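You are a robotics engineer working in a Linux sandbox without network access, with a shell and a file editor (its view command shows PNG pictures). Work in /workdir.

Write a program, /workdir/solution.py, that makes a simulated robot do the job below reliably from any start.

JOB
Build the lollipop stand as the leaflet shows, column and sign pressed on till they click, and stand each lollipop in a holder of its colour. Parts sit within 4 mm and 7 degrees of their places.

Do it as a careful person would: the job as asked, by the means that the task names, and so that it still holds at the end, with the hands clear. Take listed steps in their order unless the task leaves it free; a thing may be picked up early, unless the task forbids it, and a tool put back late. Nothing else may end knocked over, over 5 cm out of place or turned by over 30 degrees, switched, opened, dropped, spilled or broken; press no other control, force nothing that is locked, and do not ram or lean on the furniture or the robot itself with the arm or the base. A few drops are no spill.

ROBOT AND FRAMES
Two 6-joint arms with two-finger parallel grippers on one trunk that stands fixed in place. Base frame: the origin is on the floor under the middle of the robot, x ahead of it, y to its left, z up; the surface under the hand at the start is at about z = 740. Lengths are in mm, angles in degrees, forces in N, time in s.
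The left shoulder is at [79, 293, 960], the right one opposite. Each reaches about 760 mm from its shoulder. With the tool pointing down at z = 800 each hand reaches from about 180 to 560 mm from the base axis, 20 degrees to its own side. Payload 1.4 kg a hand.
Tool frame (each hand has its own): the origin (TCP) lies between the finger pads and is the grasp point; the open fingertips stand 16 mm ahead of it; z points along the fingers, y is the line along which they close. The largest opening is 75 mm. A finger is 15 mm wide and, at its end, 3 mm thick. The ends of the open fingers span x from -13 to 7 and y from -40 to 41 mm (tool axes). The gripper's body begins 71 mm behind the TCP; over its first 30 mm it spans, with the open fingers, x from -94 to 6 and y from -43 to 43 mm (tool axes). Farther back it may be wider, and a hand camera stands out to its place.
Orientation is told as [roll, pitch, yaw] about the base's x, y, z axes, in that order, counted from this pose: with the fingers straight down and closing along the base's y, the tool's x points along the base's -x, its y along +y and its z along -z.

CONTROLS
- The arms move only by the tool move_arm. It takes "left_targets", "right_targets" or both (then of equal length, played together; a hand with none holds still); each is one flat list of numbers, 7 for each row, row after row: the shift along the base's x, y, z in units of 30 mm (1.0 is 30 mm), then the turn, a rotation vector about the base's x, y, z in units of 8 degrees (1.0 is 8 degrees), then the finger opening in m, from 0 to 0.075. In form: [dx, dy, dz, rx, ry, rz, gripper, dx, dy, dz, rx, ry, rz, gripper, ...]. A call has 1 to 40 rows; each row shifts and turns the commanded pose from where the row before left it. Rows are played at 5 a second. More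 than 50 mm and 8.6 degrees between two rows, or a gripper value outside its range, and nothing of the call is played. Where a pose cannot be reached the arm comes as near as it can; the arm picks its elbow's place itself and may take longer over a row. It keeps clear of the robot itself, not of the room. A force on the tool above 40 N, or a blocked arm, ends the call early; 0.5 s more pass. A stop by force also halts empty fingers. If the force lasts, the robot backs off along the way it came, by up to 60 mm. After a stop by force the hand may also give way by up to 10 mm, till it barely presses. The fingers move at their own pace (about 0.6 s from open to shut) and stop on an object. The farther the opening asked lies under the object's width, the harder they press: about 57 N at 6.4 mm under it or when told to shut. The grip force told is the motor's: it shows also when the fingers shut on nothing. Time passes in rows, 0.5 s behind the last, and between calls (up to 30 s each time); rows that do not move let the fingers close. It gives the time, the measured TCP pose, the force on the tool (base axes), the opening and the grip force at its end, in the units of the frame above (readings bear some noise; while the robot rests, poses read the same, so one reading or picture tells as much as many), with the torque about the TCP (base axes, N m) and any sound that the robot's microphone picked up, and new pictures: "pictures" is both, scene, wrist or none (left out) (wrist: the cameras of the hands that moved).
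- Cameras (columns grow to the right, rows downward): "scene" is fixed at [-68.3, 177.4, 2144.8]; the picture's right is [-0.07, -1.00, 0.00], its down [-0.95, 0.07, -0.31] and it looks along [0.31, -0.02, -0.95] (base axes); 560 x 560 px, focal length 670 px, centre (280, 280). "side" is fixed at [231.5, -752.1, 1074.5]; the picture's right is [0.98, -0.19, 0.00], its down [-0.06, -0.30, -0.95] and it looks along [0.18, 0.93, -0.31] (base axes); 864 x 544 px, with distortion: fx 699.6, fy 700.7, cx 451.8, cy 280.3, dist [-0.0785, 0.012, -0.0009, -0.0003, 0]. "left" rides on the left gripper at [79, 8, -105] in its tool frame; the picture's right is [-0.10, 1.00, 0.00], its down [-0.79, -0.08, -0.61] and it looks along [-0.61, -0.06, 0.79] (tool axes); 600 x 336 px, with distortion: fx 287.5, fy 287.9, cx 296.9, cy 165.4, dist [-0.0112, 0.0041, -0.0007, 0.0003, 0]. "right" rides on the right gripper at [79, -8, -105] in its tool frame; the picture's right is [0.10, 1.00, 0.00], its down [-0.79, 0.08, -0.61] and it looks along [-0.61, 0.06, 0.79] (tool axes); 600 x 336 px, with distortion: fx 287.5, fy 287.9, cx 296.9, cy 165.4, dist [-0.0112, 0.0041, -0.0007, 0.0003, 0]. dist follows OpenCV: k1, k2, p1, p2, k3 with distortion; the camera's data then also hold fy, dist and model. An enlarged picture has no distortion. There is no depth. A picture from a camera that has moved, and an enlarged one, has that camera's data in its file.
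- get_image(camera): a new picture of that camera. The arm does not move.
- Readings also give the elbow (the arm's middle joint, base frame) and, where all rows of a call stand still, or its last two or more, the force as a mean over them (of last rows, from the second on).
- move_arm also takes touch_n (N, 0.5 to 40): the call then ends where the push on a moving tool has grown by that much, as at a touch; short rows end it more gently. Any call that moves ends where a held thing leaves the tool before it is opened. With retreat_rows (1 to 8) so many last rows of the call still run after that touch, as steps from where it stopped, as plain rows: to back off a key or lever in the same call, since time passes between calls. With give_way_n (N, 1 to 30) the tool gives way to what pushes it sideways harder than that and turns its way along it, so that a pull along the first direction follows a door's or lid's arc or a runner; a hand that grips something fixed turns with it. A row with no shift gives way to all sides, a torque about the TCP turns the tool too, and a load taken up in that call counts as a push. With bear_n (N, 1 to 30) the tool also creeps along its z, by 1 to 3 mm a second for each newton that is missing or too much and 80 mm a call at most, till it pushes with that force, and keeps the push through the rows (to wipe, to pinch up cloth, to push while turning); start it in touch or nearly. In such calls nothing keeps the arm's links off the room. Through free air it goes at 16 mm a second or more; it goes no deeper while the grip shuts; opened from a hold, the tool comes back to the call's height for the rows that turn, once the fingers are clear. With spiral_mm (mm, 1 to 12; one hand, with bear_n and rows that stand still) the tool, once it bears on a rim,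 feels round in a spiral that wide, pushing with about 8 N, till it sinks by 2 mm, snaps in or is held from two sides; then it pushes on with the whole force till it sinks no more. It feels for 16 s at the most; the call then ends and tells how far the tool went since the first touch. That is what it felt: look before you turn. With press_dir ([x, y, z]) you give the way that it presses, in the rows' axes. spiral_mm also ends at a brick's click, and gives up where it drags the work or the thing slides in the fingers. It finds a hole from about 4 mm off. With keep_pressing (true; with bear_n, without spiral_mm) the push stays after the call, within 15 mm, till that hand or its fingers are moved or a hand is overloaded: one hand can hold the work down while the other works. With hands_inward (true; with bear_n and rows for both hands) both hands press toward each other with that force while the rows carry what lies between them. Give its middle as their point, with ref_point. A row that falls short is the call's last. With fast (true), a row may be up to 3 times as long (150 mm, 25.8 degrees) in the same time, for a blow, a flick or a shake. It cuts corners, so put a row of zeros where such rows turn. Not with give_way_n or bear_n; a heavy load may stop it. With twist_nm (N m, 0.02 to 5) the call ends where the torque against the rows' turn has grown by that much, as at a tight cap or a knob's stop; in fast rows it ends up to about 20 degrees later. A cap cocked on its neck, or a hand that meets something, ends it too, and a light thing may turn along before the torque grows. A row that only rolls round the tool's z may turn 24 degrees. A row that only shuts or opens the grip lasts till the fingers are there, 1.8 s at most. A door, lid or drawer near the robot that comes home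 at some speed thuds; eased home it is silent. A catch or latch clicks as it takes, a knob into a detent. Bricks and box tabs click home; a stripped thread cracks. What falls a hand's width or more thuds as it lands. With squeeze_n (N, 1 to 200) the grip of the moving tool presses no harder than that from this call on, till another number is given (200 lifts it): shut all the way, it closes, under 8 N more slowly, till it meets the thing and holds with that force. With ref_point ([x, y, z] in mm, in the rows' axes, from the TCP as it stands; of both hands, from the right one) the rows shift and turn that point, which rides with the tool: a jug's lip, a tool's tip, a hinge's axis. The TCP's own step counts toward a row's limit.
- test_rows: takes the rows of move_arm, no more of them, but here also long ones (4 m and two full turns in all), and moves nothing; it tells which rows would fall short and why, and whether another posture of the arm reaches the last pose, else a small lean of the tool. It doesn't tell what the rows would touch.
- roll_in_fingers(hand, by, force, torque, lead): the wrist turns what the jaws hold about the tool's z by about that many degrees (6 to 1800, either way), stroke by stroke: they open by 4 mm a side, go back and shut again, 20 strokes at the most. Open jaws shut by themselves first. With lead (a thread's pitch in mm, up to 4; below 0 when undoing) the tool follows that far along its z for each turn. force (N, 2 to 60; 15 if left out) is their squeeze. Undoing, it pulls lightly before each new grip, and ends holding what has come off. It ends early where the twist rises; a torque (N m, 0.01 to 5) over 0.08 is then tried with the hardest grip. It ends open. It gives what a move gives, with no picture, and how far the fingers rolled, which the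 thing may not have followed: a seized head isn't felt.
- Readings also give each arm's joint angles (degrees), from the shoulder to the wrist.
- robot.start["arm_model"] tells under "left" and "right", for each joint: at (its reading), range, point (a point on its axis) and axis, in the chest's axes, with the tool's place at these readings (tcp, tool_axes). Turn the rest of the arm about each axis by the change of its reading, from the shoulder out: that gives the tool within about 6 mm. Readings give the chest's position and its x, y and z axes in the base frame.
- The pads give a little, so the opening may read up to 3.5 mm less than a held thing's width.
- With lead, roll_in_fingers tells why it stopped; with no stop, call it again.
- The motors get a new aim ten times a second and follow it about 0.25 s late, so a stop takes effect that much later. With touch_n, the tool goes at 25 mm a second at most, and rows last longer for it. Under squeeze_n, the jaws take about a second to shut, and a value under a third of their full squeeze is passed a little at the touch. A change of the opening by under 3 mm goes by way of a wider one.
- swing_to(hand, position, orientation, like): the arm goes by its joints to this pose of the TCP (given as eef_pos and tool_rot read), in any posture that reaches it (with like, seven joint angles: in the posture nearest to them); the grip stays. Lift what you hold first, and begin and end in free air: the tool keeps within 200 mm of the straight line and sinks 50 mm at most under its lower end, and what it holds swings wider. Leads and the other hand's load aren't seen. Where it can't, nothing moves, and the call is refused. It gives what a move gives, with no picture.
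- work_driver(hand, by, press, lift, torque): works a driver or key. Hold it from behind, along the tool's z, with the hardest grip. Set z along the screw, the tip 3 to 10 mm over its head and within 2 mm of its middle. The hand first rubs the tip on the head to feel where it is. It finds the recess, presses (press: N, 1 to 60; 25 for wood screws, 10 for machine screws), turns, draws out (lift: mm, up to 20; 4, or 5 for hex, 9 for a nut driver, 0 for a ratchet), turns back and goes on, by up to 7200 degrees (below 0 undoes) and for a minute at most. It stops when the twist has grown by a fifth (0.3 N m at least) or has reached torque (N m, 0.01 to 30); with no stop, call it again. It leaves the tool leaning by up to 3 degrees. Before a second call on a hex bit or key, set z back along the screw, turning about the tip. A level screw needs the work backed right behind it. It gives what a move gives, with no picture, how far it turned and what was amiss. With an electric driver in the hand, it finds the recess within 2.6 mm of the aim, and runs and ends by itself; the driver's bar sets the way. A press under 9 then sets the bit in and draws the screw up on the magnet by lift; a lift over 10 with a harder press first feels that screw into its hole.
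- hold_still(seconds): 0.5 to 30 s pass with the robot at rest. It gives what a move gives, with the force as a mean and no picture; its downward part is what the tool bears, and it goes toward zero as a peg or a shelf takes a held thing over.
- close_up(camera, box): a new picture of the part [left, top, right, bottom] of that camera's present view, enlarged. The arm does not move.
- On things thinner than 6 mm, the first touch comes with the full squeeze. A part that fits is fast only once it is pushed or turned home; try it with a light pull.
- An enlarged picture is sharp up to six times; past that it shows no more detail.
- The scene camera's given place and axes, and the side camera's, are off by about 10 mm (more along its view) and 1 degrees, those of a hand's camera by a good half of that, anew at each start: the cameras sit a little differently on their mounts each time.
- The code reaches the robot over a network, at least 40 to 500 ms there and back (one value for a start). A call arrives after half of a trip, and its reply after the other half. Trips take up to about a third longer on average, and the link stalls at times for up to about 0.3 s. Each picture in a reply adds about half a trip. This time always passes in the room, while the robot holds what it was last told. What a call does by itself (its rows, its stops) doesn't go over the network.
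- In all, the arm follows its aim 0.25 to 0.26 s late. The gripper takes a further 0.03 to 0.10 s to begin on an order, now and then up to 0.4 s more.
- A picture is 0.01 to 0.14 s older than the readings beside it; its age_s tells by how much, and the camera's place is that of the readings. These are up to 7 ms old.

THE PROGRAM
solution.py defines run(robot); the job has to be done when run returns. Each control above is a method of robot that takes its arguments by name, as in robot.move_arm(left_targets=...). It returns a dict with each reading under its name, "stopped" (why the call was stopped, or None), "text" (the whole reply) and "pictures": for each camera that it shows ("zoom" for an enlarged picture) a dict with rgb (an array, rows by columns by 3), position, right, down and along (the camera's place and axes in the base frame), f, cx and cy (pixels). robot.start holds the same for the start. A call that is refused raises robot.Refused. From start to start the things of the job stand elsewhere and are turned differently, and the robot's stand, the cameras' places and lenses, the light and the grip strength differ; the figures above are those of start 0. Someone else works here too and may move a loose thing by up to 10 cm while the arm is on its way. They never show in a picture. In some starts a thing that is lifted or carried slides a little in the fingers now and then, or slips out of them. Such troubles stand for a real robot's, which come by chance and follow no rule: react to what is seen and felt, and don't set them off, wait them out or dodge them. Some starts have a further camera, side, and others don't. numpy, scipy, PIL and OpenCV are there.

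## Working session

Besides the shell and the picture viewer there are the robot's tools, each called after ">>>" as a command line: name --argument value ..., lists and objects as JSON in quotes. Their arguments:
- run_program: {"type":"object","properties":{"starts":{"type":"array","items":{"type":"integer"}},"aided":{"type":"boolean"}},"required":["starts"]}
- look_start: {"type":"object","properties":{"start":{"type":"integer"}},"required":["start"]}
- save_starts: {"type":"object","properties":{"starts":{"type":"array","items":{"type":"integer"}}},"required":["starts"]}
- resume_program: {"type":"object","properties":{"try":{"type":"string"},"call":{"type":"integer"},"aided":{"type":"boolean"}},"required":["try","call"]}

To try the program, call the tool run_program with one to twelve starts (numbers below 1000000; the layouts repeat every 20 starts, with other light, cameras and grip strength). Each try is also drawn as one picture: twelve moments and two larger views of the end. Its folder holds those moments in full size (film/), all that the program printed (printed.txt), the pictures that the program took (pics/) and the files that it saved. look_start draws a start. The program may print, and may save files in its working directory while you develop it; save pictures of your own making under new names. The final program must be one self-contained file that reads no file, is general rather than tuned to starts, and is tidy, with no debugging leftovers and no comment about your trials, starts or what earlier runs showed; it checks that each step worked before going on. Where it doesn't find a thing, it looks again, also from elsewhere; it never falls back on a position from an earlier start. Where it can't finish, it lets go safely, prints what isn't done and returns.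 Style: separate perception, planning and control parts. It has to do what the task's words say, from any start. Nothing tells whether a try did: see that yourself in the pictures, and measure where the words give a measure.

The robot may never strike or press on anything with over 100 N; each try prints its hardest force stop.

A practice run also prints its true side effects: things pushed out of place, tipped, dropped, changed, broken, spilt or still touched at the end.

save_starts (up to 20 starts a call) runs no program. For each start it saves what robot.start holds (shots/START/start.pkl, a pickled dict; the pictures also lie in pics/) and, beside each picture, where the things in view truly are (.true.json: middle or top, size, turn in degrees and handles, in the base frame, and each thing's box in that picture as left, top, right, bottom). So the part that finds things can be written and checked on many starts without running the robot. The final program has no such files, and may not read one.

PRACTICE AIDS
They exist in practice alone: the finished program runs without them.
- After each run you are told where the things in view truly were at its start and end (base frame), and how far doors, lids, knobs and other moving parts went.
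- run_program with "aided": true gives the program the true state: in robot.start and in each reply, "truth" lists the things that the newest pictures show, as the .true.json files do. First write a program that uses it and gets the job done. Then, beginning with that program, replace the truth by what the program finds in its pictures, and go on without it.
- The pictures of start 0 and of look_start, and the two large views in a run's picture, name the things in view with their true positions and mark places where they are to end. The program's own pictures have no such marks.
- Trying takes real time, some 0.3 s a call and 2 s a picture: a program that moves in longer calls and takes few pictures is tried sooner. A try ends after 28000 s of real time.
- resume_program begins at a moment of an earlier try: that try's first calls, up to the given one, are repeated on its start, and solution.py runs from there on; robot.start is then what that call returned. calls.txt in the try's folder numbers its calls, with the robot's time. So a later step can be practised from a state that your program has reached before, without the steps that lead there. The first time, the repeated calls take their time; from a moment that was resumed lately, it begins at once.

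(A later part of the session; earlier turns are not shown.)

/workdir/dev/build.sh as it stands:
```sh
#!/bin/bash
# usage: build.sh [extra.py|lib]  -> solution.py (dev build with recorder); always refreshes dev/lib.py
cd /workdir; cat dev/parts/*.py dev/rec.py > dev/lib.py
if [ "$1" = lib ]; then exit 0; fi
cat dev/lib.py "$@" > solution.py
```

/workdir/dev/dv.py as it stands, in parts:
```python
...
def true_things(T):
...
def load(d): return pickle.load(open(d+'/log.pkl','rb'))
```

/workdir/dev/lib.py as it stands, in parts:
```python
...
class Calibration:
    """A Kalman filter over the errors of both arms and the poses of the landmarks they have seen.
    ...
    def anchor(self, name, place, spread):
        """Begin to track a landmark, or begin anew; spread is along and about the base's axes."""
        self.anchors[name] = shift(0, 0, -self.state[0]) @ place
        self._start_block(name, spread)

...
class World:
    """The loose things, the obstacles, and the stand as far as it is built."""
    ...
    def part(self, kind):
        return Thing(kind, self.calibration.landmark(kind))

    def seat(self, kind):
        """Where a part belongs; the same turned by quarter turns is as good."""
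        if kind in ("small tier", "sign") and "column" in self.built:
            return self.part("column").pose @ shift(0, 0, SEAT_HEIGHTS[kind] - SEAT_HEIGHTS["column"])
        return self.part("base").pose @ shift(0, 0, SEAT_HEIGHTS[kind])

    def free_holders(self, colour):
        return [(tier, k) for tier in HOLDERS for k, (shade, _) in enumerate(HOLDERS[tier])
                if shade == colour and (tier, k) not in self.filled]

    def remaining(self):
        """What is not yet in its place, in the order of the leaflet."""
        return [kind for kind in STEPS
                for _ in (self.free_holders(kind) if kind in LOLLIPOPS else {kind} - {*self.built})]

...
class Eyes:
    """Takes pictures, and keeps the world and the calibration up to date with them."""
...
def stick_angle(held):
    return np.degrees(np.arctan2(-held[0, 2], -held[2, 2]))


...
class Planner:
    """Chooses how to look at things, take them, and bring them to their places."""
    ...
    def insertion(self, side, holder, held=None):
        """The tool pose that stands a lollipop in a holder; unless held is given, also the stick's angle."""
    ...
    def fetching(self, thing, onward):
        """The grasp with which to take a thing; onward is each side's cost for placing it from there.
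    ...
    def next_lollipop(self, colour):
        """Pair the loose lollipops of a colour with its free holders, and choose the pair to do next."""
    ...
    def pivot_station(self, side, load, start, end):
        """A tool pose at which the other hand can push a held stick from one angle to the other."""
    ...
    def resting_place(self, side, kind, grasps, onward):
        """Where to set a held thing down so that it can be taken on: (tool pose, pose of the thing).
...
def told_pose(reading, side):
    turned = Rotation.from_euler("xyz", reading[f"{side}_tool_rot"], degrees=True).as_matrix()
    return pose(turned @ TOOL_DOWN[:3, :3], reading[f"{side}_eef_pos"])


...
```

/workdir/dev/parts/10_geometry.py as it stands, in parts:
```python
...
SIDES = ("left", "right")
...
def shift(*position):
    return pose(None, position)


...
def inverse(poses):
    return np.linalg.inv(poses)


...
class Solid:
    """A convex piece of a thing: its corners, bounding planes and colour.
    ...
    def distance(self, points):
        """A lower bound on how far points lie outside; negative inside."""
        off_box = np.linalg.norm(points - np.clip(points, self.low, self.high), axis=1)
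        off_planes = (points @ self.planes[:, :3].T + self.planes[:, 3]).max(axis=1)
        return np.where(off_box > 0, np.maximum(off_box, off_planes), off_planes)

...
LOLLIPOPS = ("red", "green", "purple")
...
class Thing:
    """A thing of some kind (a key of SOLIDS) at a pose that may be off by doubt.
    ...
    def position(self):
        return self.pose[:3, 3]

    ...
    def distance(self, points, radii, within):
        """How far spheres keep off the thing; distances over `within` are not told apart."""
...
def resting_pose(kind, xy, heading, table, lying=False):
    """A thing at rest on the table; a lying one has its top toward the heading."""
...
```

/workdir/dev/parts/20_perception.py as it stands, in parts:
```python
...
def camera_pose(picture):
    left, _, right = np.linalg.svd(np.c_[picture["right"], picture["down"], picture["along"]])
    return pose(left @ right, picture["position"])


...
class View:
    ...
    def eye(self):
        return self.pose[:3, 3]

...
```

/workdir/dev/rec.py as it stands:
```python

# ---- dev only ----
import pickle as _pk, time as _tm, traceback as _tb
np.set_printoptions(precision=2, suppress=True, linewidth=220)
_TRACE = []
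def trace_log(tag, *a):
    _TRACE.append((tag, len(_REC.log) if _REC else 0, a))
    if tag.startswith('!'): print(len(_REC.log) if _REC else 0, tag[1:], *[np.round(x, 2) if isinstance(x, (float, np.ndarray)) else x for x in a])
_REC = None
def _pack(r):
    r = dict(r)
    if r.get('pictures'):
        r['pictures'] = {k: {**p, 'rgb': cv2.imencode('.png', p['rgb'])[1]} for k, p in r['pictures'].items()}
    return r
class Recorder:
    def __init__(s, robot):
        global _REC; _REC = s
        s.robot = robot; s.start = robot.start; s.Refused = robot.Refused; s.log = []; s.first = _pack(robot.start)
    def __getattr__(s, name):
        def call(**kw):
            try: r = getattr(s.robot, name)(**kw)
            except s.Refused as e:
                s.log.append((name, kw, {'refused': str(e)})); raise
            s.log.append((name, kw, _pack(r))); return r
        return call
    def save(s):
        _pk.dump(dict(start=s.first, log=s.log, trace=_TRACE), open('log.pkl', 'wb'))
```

```bash
cd /workdir && cat dev/parts/30_planning.py
```

```text
# ======================================================================================
# Planning
# ======================================================================================

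# ---- Keeping clear -------------------------------------------------------------------

def chain(start, end, radius):
    """Spheres (x, y, z, radius) in a row."""
    count = int(np.linalg.norm(np.subtract(end, start)) / max(radius, 5)) + 2
    return np.c_[np.linspace(start, end, count), np.full(count, radius)]


def finger_spheres():
    rows = []
    for z in (14.5, 10, 5, -1, -8, -16, -25, -35, -46):
        radius = finger_thickness(z) / 2
        back = np.interp(z, [-46, -26, 16], [-92, -48, -5]) + 1.2 * radius
        rows.append(chain((back, radius, z), (6.5 - radius, radius, z), 1.5 * radius) * (1, 1, 1, 1 / 1.5))
    return np.vstack(rows)


def load_spheres(kind):
    if kind in LOLLIPOPS:
        return np.vstack([(0, 0, 0, WRAPPER_RADIUS), chain((0, 0, -15), (0, 0, 3 - STICK_REACH), 3)])
    if kind in HOLDERS:
        rim = rings([(SOLIDS[kind][0].points[:, 0].max() * share - 10, 12) for share in (1, 0.6)], 24)
        return np.c_[rim, np.full(len(rim), 12)]
    edges = [chain((x, y, 6), (x, y, 84 if kind == "column" else 19), 7) for x in (-11, 11) for y in (-11, 11)]
    top = [chain((0, 0, 100), (0, 0, 120), 15)] if kind == "column" else \
        [chain((0, 0, 30), (0, 0, 80), 9), [(0, 0, 104, 27)]]
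    return np.vstack(edges + top)


FINGER_SPHERES = finger_spheres()
HAND_SPHERES = np.vstack([*(chain((-80, y, -73), (-7, y, -73), 19) for y in (-29, -10, 10, 29)),
                          chain((-44, 0, -100), (-44, 0, -190), 37),
                          chain((-10, 0, -122), (70, 0, -122), 11)])
LINK_SPHERES = {1: chain((0, 0, 110), (0, 0, 264), 55),
                2: chain((0, 0, 0), (245, 0, 60), 52),
                3: np.vstack([chain((0, 0, 0), (74, 0, 0), 45), chain((74, 0, 30), (74, 0, 70), 42)])}


class Body:
    """Spheres that cover an arm, its hand at some opening, and its load (a Thing in the tool's axes)."""

    def __init__(self, side, opening, load=None):
        self.kinematics = ARMS[side]
        finger = FINGER_SPHERES + (0, opening / 2, 0, 0)
        hand = [HAND_SPHERES, finger, finger * (1, -1, 1, 1), [(88, 8 * self.kinematics.outward, -116, 23)]]
        if load:
            spheres = load_spheres(load.kind)
            hand.append(np.c_[apply(load.pose, spheres[:, :3]), spheres[:, 3]])
        self.spheres = {**LINK_SPHERES, 6: np.vstack(hand)}
        self.radii = np.concatenate([spheres[:, 3] for spheres in self.spheres.values()])

    def centres(self, postures):
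        frames = self.kinematics.frames(postures)
        return np.concatenate([apply(frames[k], spheres[:, :3]) for k, spheres in self.spheres.items()], axis=-2)


class Space:
    """The room that a body has among obstacles and, if given as (body, posture), the other arm."""

    WIDE = 30.0

    def __init__(self, body, obstacles, other=None):
        self.body, self.obstacles = body, obstacles
        self.other = other and (other[0].centres(other[1]), other[0].radii)

    def clearance(self, postures):
        centres = self.body.centres(np.atleast_2d(postures))
        points, radii = centres.reshape(-1, 3), np.tile(self.body.radii, len(centres))
        gaps = [thing.distance(points, radii, self.WIDE + thing.doubt) - thing.doubt for thing in self.obstacles]
        if self.other:
            gaps.append((cdist(points, self.other[0]) - self.other[1]).min(axis=1) - radii)
        return np.min(gaps, axis=0).reshape(len(centres), -1).min(axis=1)

    def clearance_at(self, tool, lifts=(0,)):
        """The least clearance at a tool pose lifted by each of some heights."""
        return self.clearance(self.body.kinematics.solve(np.array([shift(0, 0, h) @ tool for h in lifts]))[0]).min()


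def route(space, start, goal):
    """Waypoints (joint angles) of a short way to the goal that keeps well clear of everything."""
    kinematics = space.body.kinematics
    ends = kinematics.forward(np.array([start, goal]))
    end_gaps = space.clearance(np.array([start, goal]))

    def passable(a, b):
        postures = np.linspace(a, b, int(np.abs((b - a) * (1, 1, 1, 0.6, 0.5, 0.3)).max() / 1.2) + 3)
        away = np.linalg.norm(kinematics.forward(postures)[:, None, :3, 3] - ends[:, :3, 3], axis=2)
        needed = np.minimum((end_gaps - 2 + 0.2 * np.maximum(away - 15, 0)).min(axis=1), 25)
        return (space.clearance(postures) >= needed).all()

    shifts = [shift(0, 0, h) for h in (35, 80, 150)]
    vias = [move @ end for end in ends for move in shifts] + [end @ shift(0, 0, -60) for end in ends]
    for yaw in np.linspace(start[0], goal[0], 3):
        vias += [tool_pose(kinematics.root + apply(turn("z", yaw), (out, 0, up)), yaw, tilt)
                 for out, up, tilt in ((260, 30, 0), (200, 110, 20), (330, 190, 45))]
    postures, room = kinematics.solve(np.array(vias))
    nodes = np.vstack([start, goal, postures[room > 2]])
    for extra in (0, 40):
        scatter = np.random.default_rng(0).normal(size=(extra, 6)) * (25, 20, 20, 25, 25, 25)
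        nodes = np.vstack([nodes, np.clip(np.linspace(start, goal, extra) + scatter - (0, 15, 0, 0, 0, 0),
                                          kinematics.LOW + (0, 50, 20, 5, 5, 5), kinematics.HIGH - 5)])
        lengths, checked = cdist(nodes, nodes) + 15, set()
        for _ in range(400):
            costs, before = dijkstra(lengths, indices=0, return_predecessors=True)
            if np.isinf(costs[1]):
                break
            path = [1]
            while path[0] != 0:
                path.insert(0, before[path[0]])
            for a, b in set(zip(path, path[1:])) - checked:
                if not passable(nodes[a], nodes[b]):
                    lengths[a, b] = lengths[b, a] = 0
                    break
                checked.add((a, b))
            else:
                return list(nodes[path[1:]])
    raise Setback("there is no clear way for the arm")


def strain(side, tools, lift=0.0):
    """How awkward tool poses are, also when lifted that far: infinite if out of reach."""
    joints, room = ARMS[side].solve(tools)
    if lift:
        room = np.minimum(room, ARMS[side].solve(shift(0, 0, lift) @ tools)[1])
    return np.where(room > 2, 6 / np.maximum(room, 2) + (joints[..., 4] / 60) ** 2, np.inf)


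def cheapest(costs, extra, tries=80):
    """(total, index) of the candidate whose cost plus extra(*index) is least; extra is dear to compute."""
    best = np.inf, None
    for flat in np.argsort(costs, axis=None)[:tries]:
        index = np.unravel_index(flat, costs.shape)
        if costs[index] >= best[0]:
            break
        best = min(best, (costs[index] + extra(*index), index), key=lambda option: option[0])
    return best


def crowding(clearance, wanted=2.5):
    """The cost of having less clearance than wanted."""
    return np.inf if clearance < wanted - 4 else max(wanted - clearance, 0) ** 2 / 2


# ---- Grasps --------------------------------------------------------------------------

BALL_SEAT = np.array([-3.0, 0.0, 6.5])
Grip = namedtuple("Grip", "width opening squeeze lift hover")
GRIPS = {"large tier": Grip(34, 56, 200, 30, POST_HEIGHT), "small tier": Grip(34, 52, 200, 30, POST_HEIGHT),
         "column": Grip(34, 60, 200, 35, POST_HEIGHT - TIER_HEIGHT),
         "sign": Grip(46, 72, 200, 45, POST_HEIGHT - TIER_HEIGHT),
         **{colour: Grip(25, 44, 25, 30, TIER_HEIGHT - HOLDER_FLOOR) for colour in LOLLIPOPS}}


def grasp(point, pad, azimuth, tilt, floor=-np.inf):
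    """A tool pose with its pad point at that point, raised if the fingertips would be under floor."""
    tool = tool_pose(point, azimuth, tilt) @ shift(*np.negative(pad))
    lowest = apply(tool, [(6.5, 0, 16), (-5, 0, 16)])[:, 2].min()
    return shift(0, 0, max(floor - lowest, 0)) @ tool


def grasps_of(kind):
    """Tool poses in a thing's axes, their costs, and which of them serve to put it in its place."""
    if kind in LOLLIPOPS:
        lying = resting_pose(kind, (0, 0), 0, 0)
        options = [(inverse(lying) @ grasp(lying[:3, 3], BALL_SEAT, azimuth, tilt, 3.0),
                    ((tilt - 5) / 25) ** 2 + abs(wrapped(azimuth, 180)) / 30, azimuth == 0)
                   for azimuth in (0, 25, -25, 45, -45, 180, 155, -155, 135, -135) for tilt in range(-35, 46, 5)]
    elif kind in HOLDERS:
        options = [(grasp((0, 0, 15), (0, 0, 9), azimuth, tilt, TIER_DISC + 3), ((tilt - 15) / 18) ** 2, True)
                   for azimuth in range(0, 360, 90) for tilt in range(-20, 51, 5)]
    else:
        height, pad, step = (76, (-2, 0, 7), 90) if kind == "column" else (101, (-3, 0, 4), 15)
        options = [(grasp((0, 0, height), pad, azimuth, tilt), ((tilt - 15) / 22) ** 2, tilt <= 60)
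                   for azimuth in range(0, 360, step) for tilt in range(-20, 111, 5)]
    return [np.array(column) for column in zip(*options)]


GRASPS = {kind: grasps_of(kind) for kind in GRIPS}


def held_lollipop(ball, angle):
    """The pose, in the tool's axes, of a lollipop whose stick leans from z toward x by that angle."""
    return shift(*ball) @ turn("y", np.add(angle, 180))


def stick_angle(held):
    return np.degrees(np.arctan2(-held[0, 2], -held[2, 2]))


def pusher_poses(side, tools, ball, angle, back=0.0):
    """Where the other hand's shut fingers lie against a stick at that angle in this side's hand."""
    way = ARMS[side].outward
    across = pose([[-1, 0, 0], [0, 0, way], [0, way, 0]], (0, -way * back, 0))
    level = turn("y", min(95 - angle, 0))
    return tools @ shift(*ball) @ turn("y", angle) @ shift(0, 0, 55) @ level @ across @ shift(-8.7, 0, -1)


def other_side(side):
    return SIDES[side == "left"]


def parking_posture(side):
    kinematics = ARMS[side]
    place = kinematics.root + (-15, 185 * kinematics.outward, 55)
    return kinematics.solve(tool_pose(place, 95 * kinematics.outward))[0]


# ---- Choosing arms, grasps and places ------------------------------------------------

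Choice = namedtuple("Choice", "cost side tool angle direct", defaults=(np.inf, None, None, None, True))


class Planner:
    """Chooses how to look at things, take them, and bring them to their places."""

    RELAY = 8.0
    STICK_ANGLES = np.arange(15, 51, 5)

    def __init__(self, world):
        self.world = world

    def space(self, side, opening, load=None, but=None):
        return Space(Body(side, opening, load), self.world.obstacles(but))

    def _hidden(self, side, tool, points, but=None):
        eye = (tool @ self.world.calibration.mount(side))[:3, 3]
        return np.any([thing.hides(np.atleast_2d(points), eye) for thing in self.world.things(but)], axis=0).mean()

    def viewpoint(self, side, point, opening, distance=220, near=None, unlike=(), but=None, marks=None):
        """A tool pose whose camera looks at a point: like the posture near, or unlike other postures.

        marks are points that should not be hidden.
        """
        kinematics, space = ARMS[side], self.space(side, opening)
        toward = bearing(point - kinematics.root)
        sight = apply(turn("y", -25), UP)
        eye = self.world.calibration.mount(side)[:3, 3]
        options = list(itertools.product(range(-75, 76, 15), range(-30, 61, 10), (1, 1.25, 1.6)))
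        tools = np.array([tool_pose(point, toward + azimuth, tilt) @ shift(*-(eye + sight * distance * far))
                          for azimuth, tilt, far in options])
        postures = kinematics.solve(tools)[0]
        costs = strain(side, tools) + [3 * (far - 1) + (tilt / 50) ** 2 for _, tilt, far in options]
        if near is not None:
            costs += np.linalg.norm(postures - near, axis=1) / 30
        if len(unlike):
            costs += np.maximum(70 - cdist(postures, unlike).min(axis=1), 0) / 10
        cost, index = cheapest(costs, lambda k: crowding(space.clearance(postures[k])[0] / 4, 7) + (
            0 if marks is None else 8 * self._hidden(side, tools[k], marks, but)), 200)
        return Choice(cost, side, tools[index]) if index else Choice()

    def _seating_costs(self, side, kind, grasps):
        """Tool poses and their costs, by grasp and quarter turn, that put a part on its seat."""
        tools = self.world.seat(kind) @ turn("z", np.arange(0, 360, 90)) @ grasps[:, None]
        return tools, strain(side, tools, GRIPS[kind].hover + (8 if kind == "sign" else 25))

    def seating(self, side, kind, held):
        """The tool pose that puts a held part on its seat."""
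        tools, costs = self._seating_costs(side, kind, inverse(held)[None])
        space, grip = self.space(side, GRIPS[kind].opening), GRIPS[kind]
        cost, index = cheapest(costs, lambda *k: crowding(space.clearance_at(tools[k], (0, grip.hover))))
        return Choice(cost, side, tools[index]) if index else Choice()

    def way_in(self, side, tool, opening, load, length):
        """A pose from which a straight move of about that length leads to the tool pose, well clear."""
        space = self.space(side, opening, load)
        flats = (tool @ load.pose)[:3, :2].T if load else []
        ways = [UP * length, -tool[:3, 2] * length, UP * 85, *(k * 85 * flat for flat in flats for k in (1, -1))]
        lines = np.array([[shift(*way * share) @ tool for share in np.linspace(0, 1, 12)] for way in ways])
        costs = strain(side, lines).max(axis=1) / 4 + np.arange(len(ways)) / 10

        def extra(k):
            gaps = space.clearance(ARMS[side].solve(lines[k])[0])
            return max(min(gaps[0], 6) - gaps.min(), 0) + max(12 - gaps[-1], 0) / 2

        _, index = cheapest(costs, extra)
        return lines[index][-1] if index else tool

    def insertion(self, side, holder, held=None):
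        """The tool pose that stands a lollipop in a holder; unless held is given, also the stick's angle."""
        helds = held_lollipop(BALL_SEAT, self.STICK_ANGLES) if held is None else held[None]
        angles = np.array([stick_angle(each) for each in helds])
        upright = self.world.standing(holder).pose
        tools = upright @ turn("z", np.arange(0, 360, 10)) @ inverse(helds)[:, None]
        costs = strain(side, tools, 45 if held is None else 30) + ((angles[:, None] - 20) / 18) ** 2
        space = self.space(side, 38)
        mouth = apply(upright, [(x, y, 21 - STICK_REACH) for x, y in ((0, 0), (7, 0), (-7, 0), (0, 7), (0, -7))])

        def extra(*k):
            cost = crowding(space.clearance_at(tools[k], (0, 22, 45)) / 2, 5)
            return cost + 5 * self._hidden(side, shift(0, 0, 24) @ tools[k], mouth) if np.isfinite(cost) else cost

        cost, index = cheapest(costs, extra, 150)
        return Choice(cost, side, tools[index], angles[index[0]]) if index else Choice()

    def _onward_costs(self, side, kind):
        """For each grasp, what it costs to put the thing in its place, as far as reach goes."""
        grasps, _, serve = GRASPS[kind]
        costs = 0.0 if kind in LOLLIPOPS else self._seating_costs(side, kind, grasps)[1].min(axis=1)
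        return np.where(serve, costs, np.inf)

    def picking(self, side, thing, direct=True):
        """The best grasp of a thing; if direct, among those that serve to put it in its place."""
        grasps, costs, _ = GRASPS[thing.kind]
        grip, tools = GRIPS[thing.kind], thing.pose @ grasps
        costs = costs + strain(side, tools, grip.lift + 10)
        onward = self._onward_costs(side, thing.kind) if direct else 0 * grasps[:, 0, 0]
        others = [Thing(t.kind, t.pose, t.solids, min(t.doubt, 2)) for t in self.world.obstacles(thing)]
        space = Space(Body(side, grip.opening), others + [Thing(thing.kind, thing.pose)])

        def extra(k):
            cost = crowding(space.clearance_at(tools[k], (0, grip.lift / 2, grip.lift)))
            if direct and thing.kind in PARTS and np.isfinite(cost):
                cost += self.seating(side, thing.kind, inverse(grasps[k])).cost - onward[k]
            return cost

        cost, index = cheapest(costs + onward, extra)
        return Choice(cost, side, tools[index], direct=direct) if index else Choice()

    def fetching(self, thing, onward):
        """The grasp with which to take a thing; onward is each side's cost for placing it from there.

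        If no arm can both take and place it, it is taken to be set down elsewhere.
        """
        options = []
        for side in SIDES:
            direct, indirect = self.picking(side, thing), self.picking(side, thing, False)
            options += [direct._replace(cost=direct.cost + onward[side]),
                        indirect._replace(cost=indirect.cost + min(onward.values()) + self.RELAY)]
        return min(options, key=lambda choice: choice.cost)

    def next_lollipop(self, colour):
        """Pair the loose lollipops of a colour with its free holders, and choose the pair to do next."""
        things, holders = [t for t in self.world.loose if t.kind == colour], self.world.free_holders(colour)
        inserting = np.array([[self.insertion(side, holder).cost for side in SIDES] for holder in holders])
        direct, indirect = (np.array([[self.picking(side, thing, way).cost for side in SIDES] for thing in things])
                            for way in (True, False))
        costs = np.minimum((direct[:, None] + inserting).min(axis=2),
                           indirect.min(axis=1)[:, None] + inserting.min(axis=1) + self.RELAY)
        pairs = zip(*linear_sum_assignment(np.minimum(costs, 1000)))
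        i, k = max(pairs, key=lambda pair: (np.isfinite(costs[pair]), inserting[pair[1]].min()))
        return things[i], holders[k], dict(zip(SIDES, inserting[k]))

    def pivot_station(self, side, load, start, end):
        """A tool pose at which the other hand can push a held stick from one angle to the other."""
        helper, way, ball = other_side(side), ARMS[side].outward, load.position
        options = list(itertools.product(range(260, 420, 40), range(-240, 241, 40), range(880, 1130, 40),
                                         (20, 35, 50, 65), (0, 15), (15, 30)))
        x, y, z, azimuth, tilt, lean = np.array(options, float).T
        tools = turn("z", -way * azimuth) @ turn("y", -tilt) @ TOOL_DOWN @ turn("x", way * lean)
        tools[:, :3, 3] = np.c_[x, y, z]
        stages = [(start, 55), (start, 0), ((start + end) / 2, 0), (end, 0), (end + 12, 55)]
        pushers = np.stack([pusher_poses(side, tools, ball, *stage) for stage in stages], axis=1)
        off_stand = np.linalg.norm(np.c_[x, y] - self.world.part("base").position[:2], axis=1)
        costs = strain(side, tools) + strain(helper, pushers).max(axis=1) + (z - 880) / 100
        costs += np.maximum(170 - off_stand, 0) / 25
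        holding = self.space(side, GRIPS[load.kind].width, Thing(load.kind, held_lollipop(ball, end)))
        pushing = self.space(helper, 0)

        def extra(k):
            gap = min(holding.clearance_at(tools[k]), pushing.clearance(ARMS[helper].solve(pushers[k])[0]).min())
            return crowding(gap / 3, 9)

        cost, index = cheapest(costs, extra, 400)
        return Choice(cost, side, tools[index]) if index else Choice()

    def resting_place(self, side, kind, grasps, onward):
        """Where to set a held thing down so that it can be taken on: (tool pose, pose of the thing).

        grasps: pairs of a resting pose at the origin and the tool's pose in the thing's axes.
        """
        base, grip = self.world.part("base").position, GRIPS[kind]
        spots = np.array(list(itertools.product(np.arange(max(base[0] - 190, 290), base[0] + 130, 30),
                                                np.arange(-480, 560, 30), [self.world.table])))
        lying = [t for t in self.world.things() if t.kind != "leaflet"]
        margin = {"large tier": 100, "small tier": 70}.get(kind, 45)
        spots = spots[np.min([t.distance(spots + (0, 0, 10), np.zeros(len(spots)), 200) for t in lying], 0) > margin]
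        places = np.array([shift(*spot) for spot in spots])[:, None] @ turn("z", np.arange(0, 360, 30))
        rests = np.stack([places @ rest for rest, _ in grasps], axis=2)
        tools = rests @ np.array([tool for _, tool in grasps])
        costs = strain(side, tools, grip.lift + 10)
        reachable, after = np.isfinite(costs), np.full(costs.shape, 40.0)
        for taker in SIDES:
            serving = GRASPS[kind][1] + self._onward_costs(taker, kind) + onward[taker]
            best = np.argsort(serving)[:40]
            best = best[np.isfinite(serving[best])]
            if len(best):
                taking = strain(taker, rests[reachable][:, None] @ GRASPS[kind][0][best], grip.lift + 10)
                after[reachable] = np.minimum(after[reachable], (taking + serving[best]).min(axis=1))
        costs += after + np.linalg.norm(rests[..., :2, 3] - base[:2], axis=-1) / 300
        space = self.space(side, grip.opening)

        def extra(*k):
            thing, spheres = Thing(kind, rests[k]), load_spheres(kind)
            gap = min(other.distance(apply(thing.pose, spheres[:, :3]), spheres[:, 3], 30).min()
                      for other in self.world.things())
            cost = crowding(gap / 4, 7) + crowding(space.clearance_at(shift(0, 0, 8) @ tools[k], (0, 30)) / 2, 5)
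            if np.isfinite(cost):
                cost += min(40, *(self.picking(taker, thing).cost + onward[taker] for taker in SIDES)) - after[k]
            return cost

        _, index = cheapest(costs, extra, 120)
        if not index:
            raise Setback(f"there is no free place to set the {kind} down")
        return tools[index], rests[index]
```

```bash
cd /workdir && cat dev/parts/50_job.py
```

```text
# ======================================================================================
# The job
# ======================================================================================

class Job:
    """Builds the stand step by step; after a setback it frees its hands, looks again and goes on."""

    PATIENCE = 10

    def __init__(self, robot):
        start = robot.start
        self.calibration = Calibration({side: inverse(told_pose(start, side)) @ camera_pose(start["pictures"][side])
                                        for side in SIDES})
        self.world = World(self.calibration)
        self.eyes = Eyes(robot, self.world)
        self.planner = Planner(self.world)
        self.arms = {side: Arm(robot, side, self.calibration) for side in SIDES}
        self.studied = set()

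    # ---- Getting about

    def travel(self, arm, tool):
        other = self.arms[other_side(arm.side)]
        space = Space(arm.body, self.world.obstacles(), (other.body, other.joints))
        arm.follow(route(space, arm.joints, arm.kinematics.solve(tool)[0]))

    def park(self, *arms):
        for arm in arms or self.arms.values():
            posture = parking_posture(arm.side)
            if np.abs(arm.joints - posture).max() > 8:
                self.travel(arm, arm.kinematics.forward(posture))

    def use(self, side):
        """The arm of that side, with the other one out of its way."""
        self.park(self.arms[other_side(side)])
        return self.arms[side]

    def withdraw(self, arm, length=40):
        arm.slide(self.planner.way_in(arm.side, arm.pose, arm.gap, arm.load, length))

    def look_at(self, arm, thing, distance=220, **wishes):
        """Bring a hand's camera before a thing; False if it can't be seen by this arm."""
        marks = apply(thing.pose, [solid.centre for solid in thing.solids if solid.centre[2] > -30])
        but = thing if thing.kind != "base" else None
        view = self.planner.viewpoint(arm.side, thing.middle, arm.gap, distance, but=but,
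                                      marks=marks if but else None, **wishes)
        if view.side:
            self.travel(arm, view.tool)
        return bool(view.side)

    # ---- Finding things

    def survey(self):
        """Look at the whole table from above, then with the hands for whatever is needed next and not found."""
        self.park()
        self.eyes.survey()
        for x, y in itertools.product((300, 520), (-420, -140, 180, 500)):
            if self.world.built and not {*self.world.remaining()[:1]} & {*self.world.missing()}:
                return
            self.scan(x, y)
        if not self.world.built:
            raise Setback("the base was not found")

    def scan(self, x, y):
        arm = self.use(SIDES[y < 0])
        view = self.planner.viewpoint(arm.side, np.array([x, y, self.world.table]), arm.gap, 330)
        if view.side:
            self.travel(arm, view.tool)
            self.eyes.scan(arm, ((x - 170, x + 200), (y - 220, y + 260)))

    def calibrate(self, side):
        """Look at the nearest tier and at the base from several postures."""
        arm = self.use(side)
        tiers = sorted((thing for thing in self.world.loose if thing.kind in HOLDERS),
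                       key=lambda thing: np.linalg.norm(thing.position - arm.kinematics.root))
        postures = []
        for thing in tiers[:1] * 4 + [self.eyes.base] * (2 if tiers else 4):
            if thing.kind == "base":
                thing.pose = self.world.part("base").pose if thing.tracked else thing.pose
            if self.look_at(arm, thing, 230 if postures else 260, unlike=postures):
                if self.eyes.measure(arm, thing, (120, 100, 60)[min(len(postures), 2)]):
                    postures.append(arm.joints)
        if len(postures) < 4 or not self.eyes.base.tracked:
            raise Setback(f"the {side} camera did not find the parts")
        self.studied.add(side)

    # ---- Taking things and setting them down

    def take(self, thing, onward):
        """Pick a thing up; returns the arm, and whether its grasp serves to put the thing in its place."""
        grip = GRIPS[thing.kind]
        choice = self.planner.fetching(thing, onward)
        side = choice.side or SIDES[int(thing.position[1] < 0)]
        for _ in range(2):
            arm = self.use(side)
            arm.set_fingers(grip.opening)
            near = arm.kinematics.solve(choice.tool)[0] if choice.side else None
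            if not (self.look_at(arm, thing, 200 if thing.kind in LOLLIPOPS else 250, near=near)
                    and self.eyes.measure(arm, thing)):
                raise Setback(f"the {thing.kind} is not where it was")
            choice = self.planner.fetching(thing, onward)
            if choice.side is None:
                raise Setback(f"the {thing.kind} can't be grasped")
            if choice.side == side:
                break
            side = choice.side
        arm = self.use(choice.side)
        arm.set_fingers(grip.opening)
        relative = inverse(thing.pose) @ choice.tool
        self.travel(arm, lifted(choice.tool, grip.lift))
        before = thing.pose
        if not self.eyes.measure(arm, thing, 15) or np.linalg.norm(thing.position - before[:3, 3]) > 9:
            raise Setback(f"the {thing.kind} is not where it was")
        tool = (nearest_turn(thing.pose, before) if thing.kind in PARTS else thing.pose) @ relative
        arm.slide(lifted(tool, grip.lift - 8))
        arm.slide(lifted(tool, 1), 6)
        arm.settle(tool, 1.4)
        held = inverse(arm.pose) @ thing.pose
        arm.set_fingers(0, grip.squeeze)
        trace_log("!closed", arm.gap, inverse(arm.pose) @ np.r_[thing.position, 1])
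        if not arm.holds(thing.kind):
            raise Setback(f"the fingers missed the {thing.kind}")
        held = inverse(arm.pose) @ thing.pose
        held[1, 3] -= apply(held, apply(inverse(thing.pose), thing.middle))[1]
        self.world.loose.remove(thing)
        arm.load = Thing(thing.kind, held)
        arm.slide(lifted(tool, grip.lift + 8), 8)
        self.check_grip(arm)
        return arm, choice.direct

    def check_grip(self, arm):
        if not arm.holds(arm.load.kind):
            raise Setback(f"the {arm.load.kind} slipped out of the fingers")

    def let_go(self, arm):
        kind, arm.load = arm.load.kind, None
        arm.set_fingers(GRIPS[kind].width + 13)

    def set_down(self, arm, onward):
        """Put the load on a free spot of the table from which it can be taken on."""
        kind, grip = arm.load.kind, GRIPS[arm.load.kind]
        if kind in LOLLIPOPS:
            rest, angle = resting_pose(kind, (0, 0), 0, 0), stick_angle(arm.load.pose)
            reverse = angle < 0
            tilts = {int(np.clip((82 - abs(angle)) * (-1 if reverse else 1) + more, -25, 25)) for more in (0, 15)}
            heading = bearing(-arm.load.pose[:2, 2])
            grasps = [(rest, inverse(rest) @ grasp(rest[:3, 3], arm.load.position, heading, tilt, 2.0))
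                      for tilt in tilts]
        else:
            self.eyes.check_load(arm)
            now = Thing(kind, arm.pose @ arm.load.pose)
            rests = [np.eye(4)]
            if is_lying(now):
                lying = resting_pose(kind, (0, 0), 0, 0, True)
                rests.append(nearest_turn(lying, turn("z", -heading_of(now)) @ now.pose))
            grasps = [(rest, inverse(arm.load.pose)) for rest in rests]
        tool, rest = self.planner.resting_place(arm.side, kind, grasps, onward)
        path = [lifted(tool, height) for height in (18, 12, 8, 5, 2.5, 0.5)]
        if kind in LOLLIPOPS:
            steep = np.degrees(np.arccos((tool @ arm.load.pose)[2, 2]))
            tip, away = apply(rest, (0, 0, -STICK_REACH)), unit(rest[:3, 2] * (1, 1, 0))
            arc = [tip + STICK_REACH * (np.sin(a) * away + np.cos(a) * UP) - rest[:3, 3]
                   for a in np.radians(np.arange(steep, 80, 5))]
            path = [shift(*offset) @ tool for offset in [*(o + 18 * UP for o in arc[:1]), *arc]] + path[2 * bool(arc):]
        self.travel(arm, lifted(path[0], 15))
        self.check_grip(arm)
        arm.sweep(path)
        self.let_go(arm)
        self.world.loose.append(Thing(kind, rest, doubt=2.0))
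        self.withdraw(arm)

    # ---- The parts

    def seat_part(self, arm):
        """Bring a held part over its post, lower it on, and press the column and the sign till they click."""
        kind, world = arm.load.kind, self.world
        grip = GRIPS[kind]
        landmarks = {"large tier": [], "column": ["large tier"], "small tier": ["large tier"],
                     "sign": ["small tier"]}[kind]
        self.eyes.check_load(arm)
        tool = self.planner.seating(arm.side, kind, arm.load.pose).tool
        if tool is None:
            raise Setback(f"the {kind} can't be put in its place as it is held")
        hover = lifted(tool, grip.hover + 6)
        self.travel(arm, self.planner.way_in(arm.side, hover, arm.gap, arm.load, 20))
        self.check_grip(arm)
        self.eyes.check_load(arm, landmarks)

        def goal(height):
            return lifted(nearest_turn(world.seat(kind), arm.pose @ arm.load.pose), height) @ inverse(arm.load.pose)

        for offset in ((0, 0), (0, 0), (1.5, 0), (-1.5, 0), (0, 1.5), (0, -1.5)):
            arm.slide(goal(grip.hover + 5), 8)
            if not self.eyes.check_load(arm, landmarks):
                raise Setback(f"the {kind} is not seen in the fingers")
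            foot = arm.load.position
            arm.settle(shift(*offset, 0) @ goal(grip.hover + 2), 0.9, foot)
            arm.slide(shift(*offset, 0) @ goal(grip.hover - 9), 2.5)
            trace_log("!engage", arm.miss(goal(grip.hover - 9), foot))
            if arm.miss(goal(grip.hover - 9), foot)[2] < 4.5:
                break
        else:
            raise Setback(f"the {kind} does not go onto its post")
        arm.slide(goal(-1), 3)
        clicked = arm.heard("click")
        trace_log("!lowered", arm.miss(goal(0), foot), clicked)
        for force in (4, 8, 13, 19, 26, 33):
            if clicked or (kind in HOLDERS and arm.miss(goal(0), foot)[2] < 1.2):
                break
            arm.press(force, foot)
            clicked = arm.heard("click")
            trace_log("!pressed", force, arm.miss(goal(0), foot), clicked, arm.reading[arm.side + "_wrist_force"])
        arm.press(0, foot)
        if not (clicked or (kind in HOLDERS and arm.miss(goal(0), foot)[2] < 4)):
            arm.slide(goal(grip.hover + 5), 4)
            raise Setback(f"the {kind} does not go home")
        self.calibration.anchor(kind, goal(0) @ arm.load.pose, (0.7, 0.7, 0.7, 0.4, 0.4, 2))
        world.built.append(kind)
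        self.let_go(arm)
        self.withdraw(arm)
        if self.look_at(arm, world.part(kind), 220, near=arm.joints):
            trace_log("!seated", self.eyes.check_stand(arm, [kind]), difference(world.seat(kind), nearest_turn(world.part(kind).pose, world.seat(kind))))

    # ---- The lollipops

    def swing_stick(self, arm, angle):
        """Turn the stick about the ball in the fingers to that angle, by pushing it with the other hand."""
        helper, ball = self.arms[other_side(arm.side)], arm.load.position
        start = stick_angle(arm.load.pose) + 18
        station = self.planner.pivot_station(arm.side, arm.load, start, angle).tool
        if station is None:
            raise Setback("there is no room to turn the lollipop")
        self.travel(arm, station)
        self.check_grip(arm)
        helper.set_fingers(0)

        def pusher(at, back=0.0):
            return pusher_poses(arm.side, arm.pose, ball, at, back)

        self.travel(helper, pusher(start, 55))
        helper.sweep([pusher(start, back) for back in (55, 40, 25, 10, 0, 0)]
                     + [pusher(at) for at in np.linspace(start, angle + 3, int((start - angle) / 6) + 2)]
                     + [pusher(angle + 1.5), pusher(angle), pusher(angle), pusher(angle + 6)]
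                     + [pusher(angle + 12, back) for back in (0, 15, 35, 55)])
        arm.load.pose = held_lollipop(ball, angle)
        self.park(helper)

    def stand_lollipop(self, arm, holder):
        """Bring a held lollipop's stick over its holder, lower it in, and let go."""
        kind, world, tier = arm.load.kind, self.world, holder[0]
        depth = GRIPS[kind].hover
        self.swing_stick(arm, self.planner.insertion(arm.side, holder).angle)
        self.eyes.check_load(arm, spread=20)
        tool = self.planner.insertion(arm.side, holder, arm.load.pose).tool
        if tool is None:
            raise Setback(f"the {kind} lollipop can't be put in its holder as it is held")
        self.travel(arm, lifted(tool, depth + 14))
        self.check_grip(arm)
        self.eyes.check_load(arm, [tier], 14)

        def goal(height):
            upright = world.standing(holder).pose
            place = swung(arm.pose @ arm.load.pose, upright[:3, 2])
            return pose(place[:3, :3], upright[:3, 3] + height * upright[:3, 2]) @ inverse(arm.load.pose)

        for _ in range(6):
            arm.slide(goal(depth + 4), 5)
            if not self.eyes.check_load(arm, [tier]):
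                continue
            tip = apply(arm.load.pose, (0, 0, -STICK_REACH))
            if np.linalg.norm(arm.miss(goal(depth + 4), tip)[:2]) > 5:
                continue
            arm.settle(goal(depth + 2), 1.1, tip)
            arm.slide(goal(depth - 6), 2.5)
            miss = arm.miss(goal(depth - 6), tip)
            trace_log("!dip", miss)
            if miss[2] < 3.5 and np.linalg.norm(miss[:2]) < 4.5:
                arm.slide(goal(1.5), 3.5)
                miss = arm.miss(goal(0), tip)
                trace_log("!down", miss)
                if miss[2] < 6 and np.linalg.norm(miss[:2]) < 5:
                    break
        else:
            arm.slide(goal(depth + 10), 5)
            raise Setback(f"the {kind} lollipop does not go into its holder")
        self.let_go(arm)
        world.filled.append(holder)
        self.calibration.loosen(tier, (0.3, 0.3, 0.05, 0.05, 0.05, 0.6))
        self.withdraw(arm)
        if not self.eyes.stands(arm, holder):
            world.filled.remove(holder)
            raise Setback(f"the {kind} lollipop does not stand in its holder")

    # ---- The whole

    def advance(self):
        """Put the next thing in its place, or at least bring it nearer."""
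        kind = self.world.remaining()[0]
        if not any(thing.kind == kind for thing in self.world.loose):
            raise Setback(f"the {kind} was not found")
        if kind in LOLLIPOPS:
            thing, holder, onward = self.planner.next_lollipop(kind)
        else:
            thing = next(thing for thing in self.world.loose if thing.kind == kind)
            holder, onward = None, dict.fromkeys(SIDES, 0.0)
        trace_log("!==== next", kind, thing.position, holder, onward)
        arm, direct = self.take(thing, onward)
        if not direct:
            self.set_down(arm, onward)
        elif holder:
            self.stand_lollipop(arm, holder)
        else:
            self.seat_part(arm)

    def free_hands(self):
        for arm in self.arms.values():
            if arm.load and not arm.holds(arm.load.kind):
                arm.load = None
            if not arm.load and Space(arm.body, self.world.obstacles()).clearance(arm.joints)[0] < 12:
                arm.set_fingers(max(arm.opening, min(arm.gap + 10, 75)))
                self.withdraw(arm)
        for arm in self.arms.values():
            if arm.load:
                self.set_down(self.use(arm.side), dict.fromkeys(SIDES, 0.0))

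    def build(self):
        tries, unsure = Counter(), True
        while self.world.remaining():
            tries[len(self.world.remaining())] += 1
            if tries[len(self.world.remaining())] > self.PATIENCE:
                return
            try:
                if unsure:
                    self.free_hands()
                    self.survey()
                for side in sorted({*SIDES} - self.studied):
                    self.calibrate(side)
                self.advance()
                self.park()
                unsure = not self.eyes.unchanged()
            except Setback as setback:
                trace_log("!SETBACK", setback)
                unsure = True
```

View /workdir/start0/pics/000_scene.png

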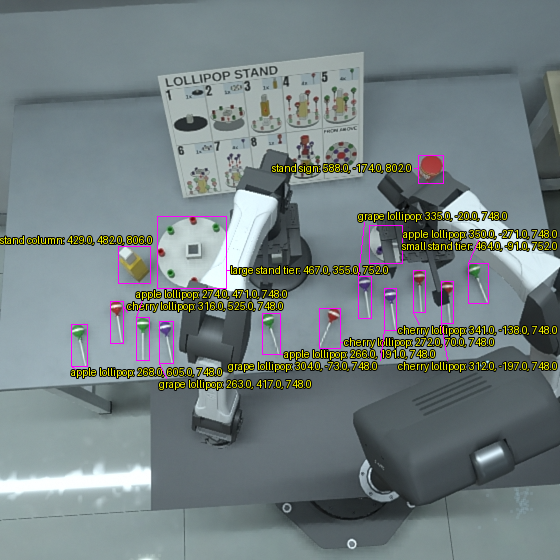

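View /workdir/start0/pics/000_side.png

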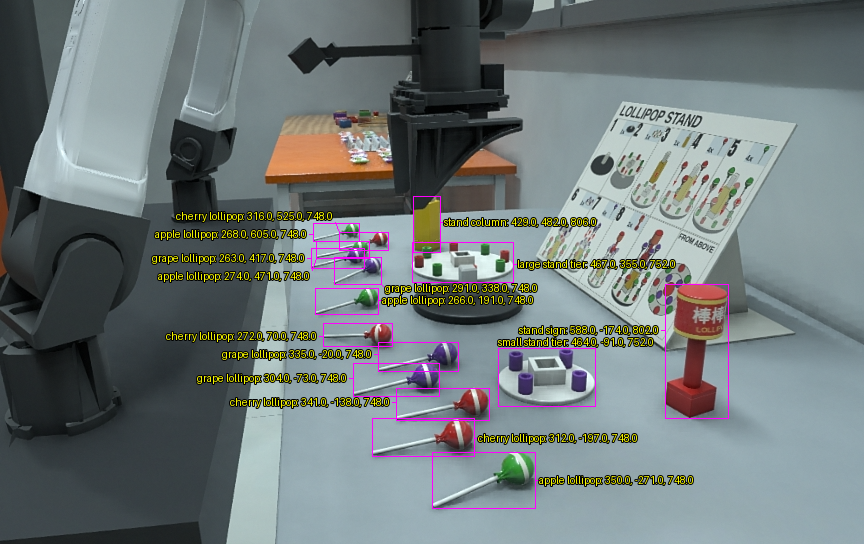

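```bash
cd /workdir && cat dev/x/t2.py; python -c "
import pickle,numpy as np
np.set_printoptions(precision=0,suppress=True)
b=pickle.load(open('dev/bases.pkl','rb'))
for k,v in b.items(): print(k,v[0],v[1][:3,3])
"; ls shots/0 shots/0/pics; python -c "
import json;print(json.dumps(json.load(open('/workdir/shots/0/pics/000_scene.true.json')))[:800])"
```

```text
import sys; sys.path.insert(0,'/workdir/dev')
from dv import *
ims=[]
for arg in sys.argv[1:]:
    s=int(arg.strip('m'));k=1
    if 'm' in arg:
        D=load(f'runs/008_start{s}');P=[next(iter(unpack(r)['pictures'].values())) for n,k,r in D['log'] if n in('get_image','close_up')];p=mosaic(P[0],P[1:],2);k=2
    else: p=pickle.load(open(f'shots/{s}/start.pkl','rb'))['pictures']['scene']
    v=View(p,camera_pose(p))
    for t in true_things(json.load(open(f'shots/{s}/pics/000_scene.true.json'))['things']):
        if t.kind in('column','sign'):
            c=v.pixels(t.middle);w=44*k
            im=cv2.getRectSubPix(np.clip(v.image,0,255).astype(np.uint8),(2*w,2*w),tuple(c));m=(likeness(im.astype(np.float32),'yellow' if t.kind=='column' else 'printed')*400).clip(0,255).astype(np.uint8)
            ims+=[cv2.resize(im,(170,170),interpolation=cv2.INTER_NEAREST),cv2.resize(cv2.merge([m,m,np.where(m>104,0,m).astype(np.uint8)]),(170,170),interpolation=cv2.INTER_NEAREST)]
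mont(ims,8)
1 [428. 117. 740.] [679.  94. 740.]
2 [480. 114. 740.] [708. 171. 740.]
3 [479. 115. 740.] [691. 122. 740.]
4 [382.  66. 740.] [604.  86. 740.]
5 [480.  17. 740.] [675. -24. 740.]
6 [382. -30. 740.] [619.  -3. 740.]
7 [526.  66. 740.] [774. 136. 740.]
8 [428. 167. 740.] [624. 205. 740.]
11 [428.  17. 740.] [647. -57. 740.]
12 [382.  68. 740.] [619.  80. 740.]
13 [526. 120. 740.] [734. 169. 740.]
14 [478.  64. 740.] [711.  96. 740.]
15 [474. 175. 740.] [709. 269. 740.]
16 [480. -35. 740.] [724.  46. 740.]
18 [427.  16. 740.] [661. -22. 740.]
19 [377.  21. 740.] [578.  37. 740.]
0 [423. 170. 740.] [620. 163. 740.]
shots/0:
pics
start.pkl

shots/0/pics:
000_left.json
000_left.png
000_left.true.json
000_right.json
000_right.png
000_right.true.json
000_scene.json
000_scene.png
000_scene.true.json
000_side.json
000_side.png
000_side.true.json
{"time_s": 0.0, "things": [{"name": "large stand tier", "centre": [467.0, 355.0, 752.0], "size": [170.0, 170.0, 24.0], "yaw": -90.0, "tilt": 0, "foot_top_z": [740.0, 764.0], "box": [157, 216, 226, 288]}, {"name": "small stand tier", "centre": [464.0, -91.0, 752.0], "size": [104.0, 104.0, 24.0], "yaw": 174.0, "tilt": 0, "foot_top_z": [740.0, 764.0], "box": [369, 225, 402, 263]}, {"name": "cherry lollipop", "centre": [341.0, -138.0, 748.0], "size": [25.0, 25.0, 93.0], "yaw": -92.0, "tilt": 82, "foot_top_z": [729.0, 767.0], "box": [413, 270, 425, 312]}, {"name": "apple lollipop", "centre": [266.0, 191.0, 748.0], "size": [25.0, 25.0, 93.0], "yaw": -76.0, "tilt": 82, "foot_top_z": [729.0, 767.0], "box": [262, 313, 280, 354]}, {"name": "cherry lollipop", "centre": [316.0, 525.0, 748.0], "size": 
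```

```bash
cd /workdir && cat > dev/x/p1.py <<'E'
import sys; sys.path.insert(0,'/workdir/dev')
from dv import *
B=pickle.load(open('dev/bases.pkl','rb'))
def truth(s):
    T={}
    for f in glob.glob(f'shots/{s}/pics/*.true.json'):
        for t in json.load(open(f))['things']: T[(t['name'],tuple(t['centre']))]=t
    return true_things(T.values())
def setup(s):
    st=pickle.load(open(f'shots/{s}/start.pkl','rb'))
    cal=Calibration({side: inverse(told_pose(st, side)) @ camera_pose(st["pictures"][side]) for side in SIDES})
    w=World(cal);w.loose=truth(s)
    if s in B:
        b=B[s][0];b=np.array([round((b[0]-30)/50)*50+30,round((b[1]-20)/50)*50+20,740]);lp=B[s][1]
    else:
        best=max(((min(t.distance(np.array([[x,y,750.]]),np.zeros(1),300)[0] for t in w.loose),x,y) for x in(380,430,480,530) for y in(-30,20,70,120,170)));b=np.array([best[1],best[2],740]);lp=shift(b[0]+210,b[1],740)
    cal.anchor('base',shift(*b),Eyes.ON_TABLE);w.built.append('base')
    width, back, top = 210, 149, 257
    sheet = np.array([(0, -width, 0), (0, width, 0), (back, width, top), (back, -width, top)], float)
    w.leaflet=Thing('leaflet',lp,[Solid([*sheet, (230, -width, 0), (230, width, 0)])],doubt=5.)
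    return cal,w,Planner(w)
if __name__=='__main__':
  for s in map(int,sys.argv[1:]):
    cal,w,P=setup(s);out=[];t0=time.time()
    n=0
    while w.remaining() and n<30:
        n+=1
        kind=w.remaining()[0]
        if not any(t.kind==kind for t in w.loose):
            out.append(f'[no {kind}]')
            if kind in LOLLIPOPS: w.filled.append(w.free_holders(kind)[0])
            else: cal.anchor(kind,w.seat(kind),Eyes.ON_TABLE);w.built.append(kind)
            continue
        if kind in LOLLIPOPS: th,holder,on=P.next_lollipop(kind)
        else: th=next(t for t in w.loose if t.kind==kind);holder=None;on=dict.fromkeys(SIDES,0.)
        c=P.fetching(th,on);tag=kind[0].upper() if kind in LOLLIPOPS else kind
        if c.side is None:
            out.append(f'[FAIL {kind} {th.position[:2].round()} on={on}]');w.loose.remove(th)
            if holder: w.filled.append(holder)
            else: cal.anchor(kind,w.seat(kind),Eyes.ON_TABLE);w.built.append(kind)
            continue
        w.loose.remove(th);held=inverse(c.tool)@th.pose
        if not c.direct:
            try:
                if kind in LOLLIPOPS:
                    rest=resting_pose(kind,(0,0),0,0);gr=[(rest,inverse(held))]
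                else: gr=[(np.eye(4),inverse(held))]
                tool,rest=P.resting_place(c.side,kind,gr,on);w.loose.append(Thing(kind,rest,doubt=2.))
                out.append(f'{tag}~{c.side[0]}{c.cost:.0f}{th.position[:2].round()}>{rest[:2,3].round()}')
            except Setback as e: out.append(f'[FAIL rest {kind}]')
            continue
        if holder:
            ins=P.insertion(c.side,holder);pv=P.pivot_station(c.side,Thing(kind,held),stick_angle(held)+18,ins.angle)
            out.append(f'{tag}{c.side[0]}{c.cost-ins.cost:.1f}+{ins.cost:.1f}a{ins.angle}p{pv.cost:.1f}');w.filled.append(holder)
        else:
            out.append(f'{tag} {c.side[0]}{c.cost:.1f}');cal.anchor(kind,w.seat(kind),Eyes.ON_TABLE);w.built.append(kind)
    print(s,w.part('base').position[:2],f'{time.time()-t0:.0f}s',' '.join(out),flush=True)
E
dev/build.sh lib; export OMP_NUM_THREADS=1 OPENBLAS_NUM_THREADS=1; timeout 500 python dev/x/p1.py 0 1 2>&1 | tail -20
```

```text
0 [430. 170.] 13s large tier l0.2 column l0.3 Rl0.1+0.1a19.999999999999996p1.4 Rr0.1+0.6a30.00000000000001p0.6 Rr0.1+0.6a30.00000000000001p0.6 Rl0.1+0.1a19.999999999999996p1.4 G~l10[299. 199.]>[320.  60.] Gl0.1+0.2a19.999999999999996p1.4 Gl0.1+0.1a19.999999999999996p1.4 Gl0.1+0.1a19.999999999999996p1.4 Gr0.1+0.4a24.99999999999999p0.6 small tier l1.3 Pl0.3+0.3a24.99999999999999p1.0 Pl0.2+0.3a19.999999999999996p1.4 Pl0.1+0.2a19.999999999999996p1.4 Pl0.2+0.2a19.999999999999996p1.4 sign r3.3
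1 [430. 120.] 29s large tier l0.3 column l0.4 Rl0.3+0.2a19.999999999999996p1.7 Rr0.1+0.3a24.99999999999999p0.6 Rr0.1+0.3a24.99999999999999p0.6 Rl0.1+0.1a19.999999999999996p1.8 G~r9[289. 125.]>[320.  30.] Gl0.1+0.2a19.999999999999996p1.8 Gl0.1+0.2a19.999999999999996p1.8 Gl0.1+0.1a19.999999999999996p1.8 Gr0.9+0.2a19.999999999999996p1.2 small tier l2.8 P~l9[303. 230.]>[350. 240.] Pl0.1+0.3a24.99999999999999p1.4 Pl0.4+0.3a24.99999999999999p1.4 Pl0.4+0.3a19.999999999999996p1.7 Pl0.1+0.2a19.999999999999996p1.8 sign r2.3
```

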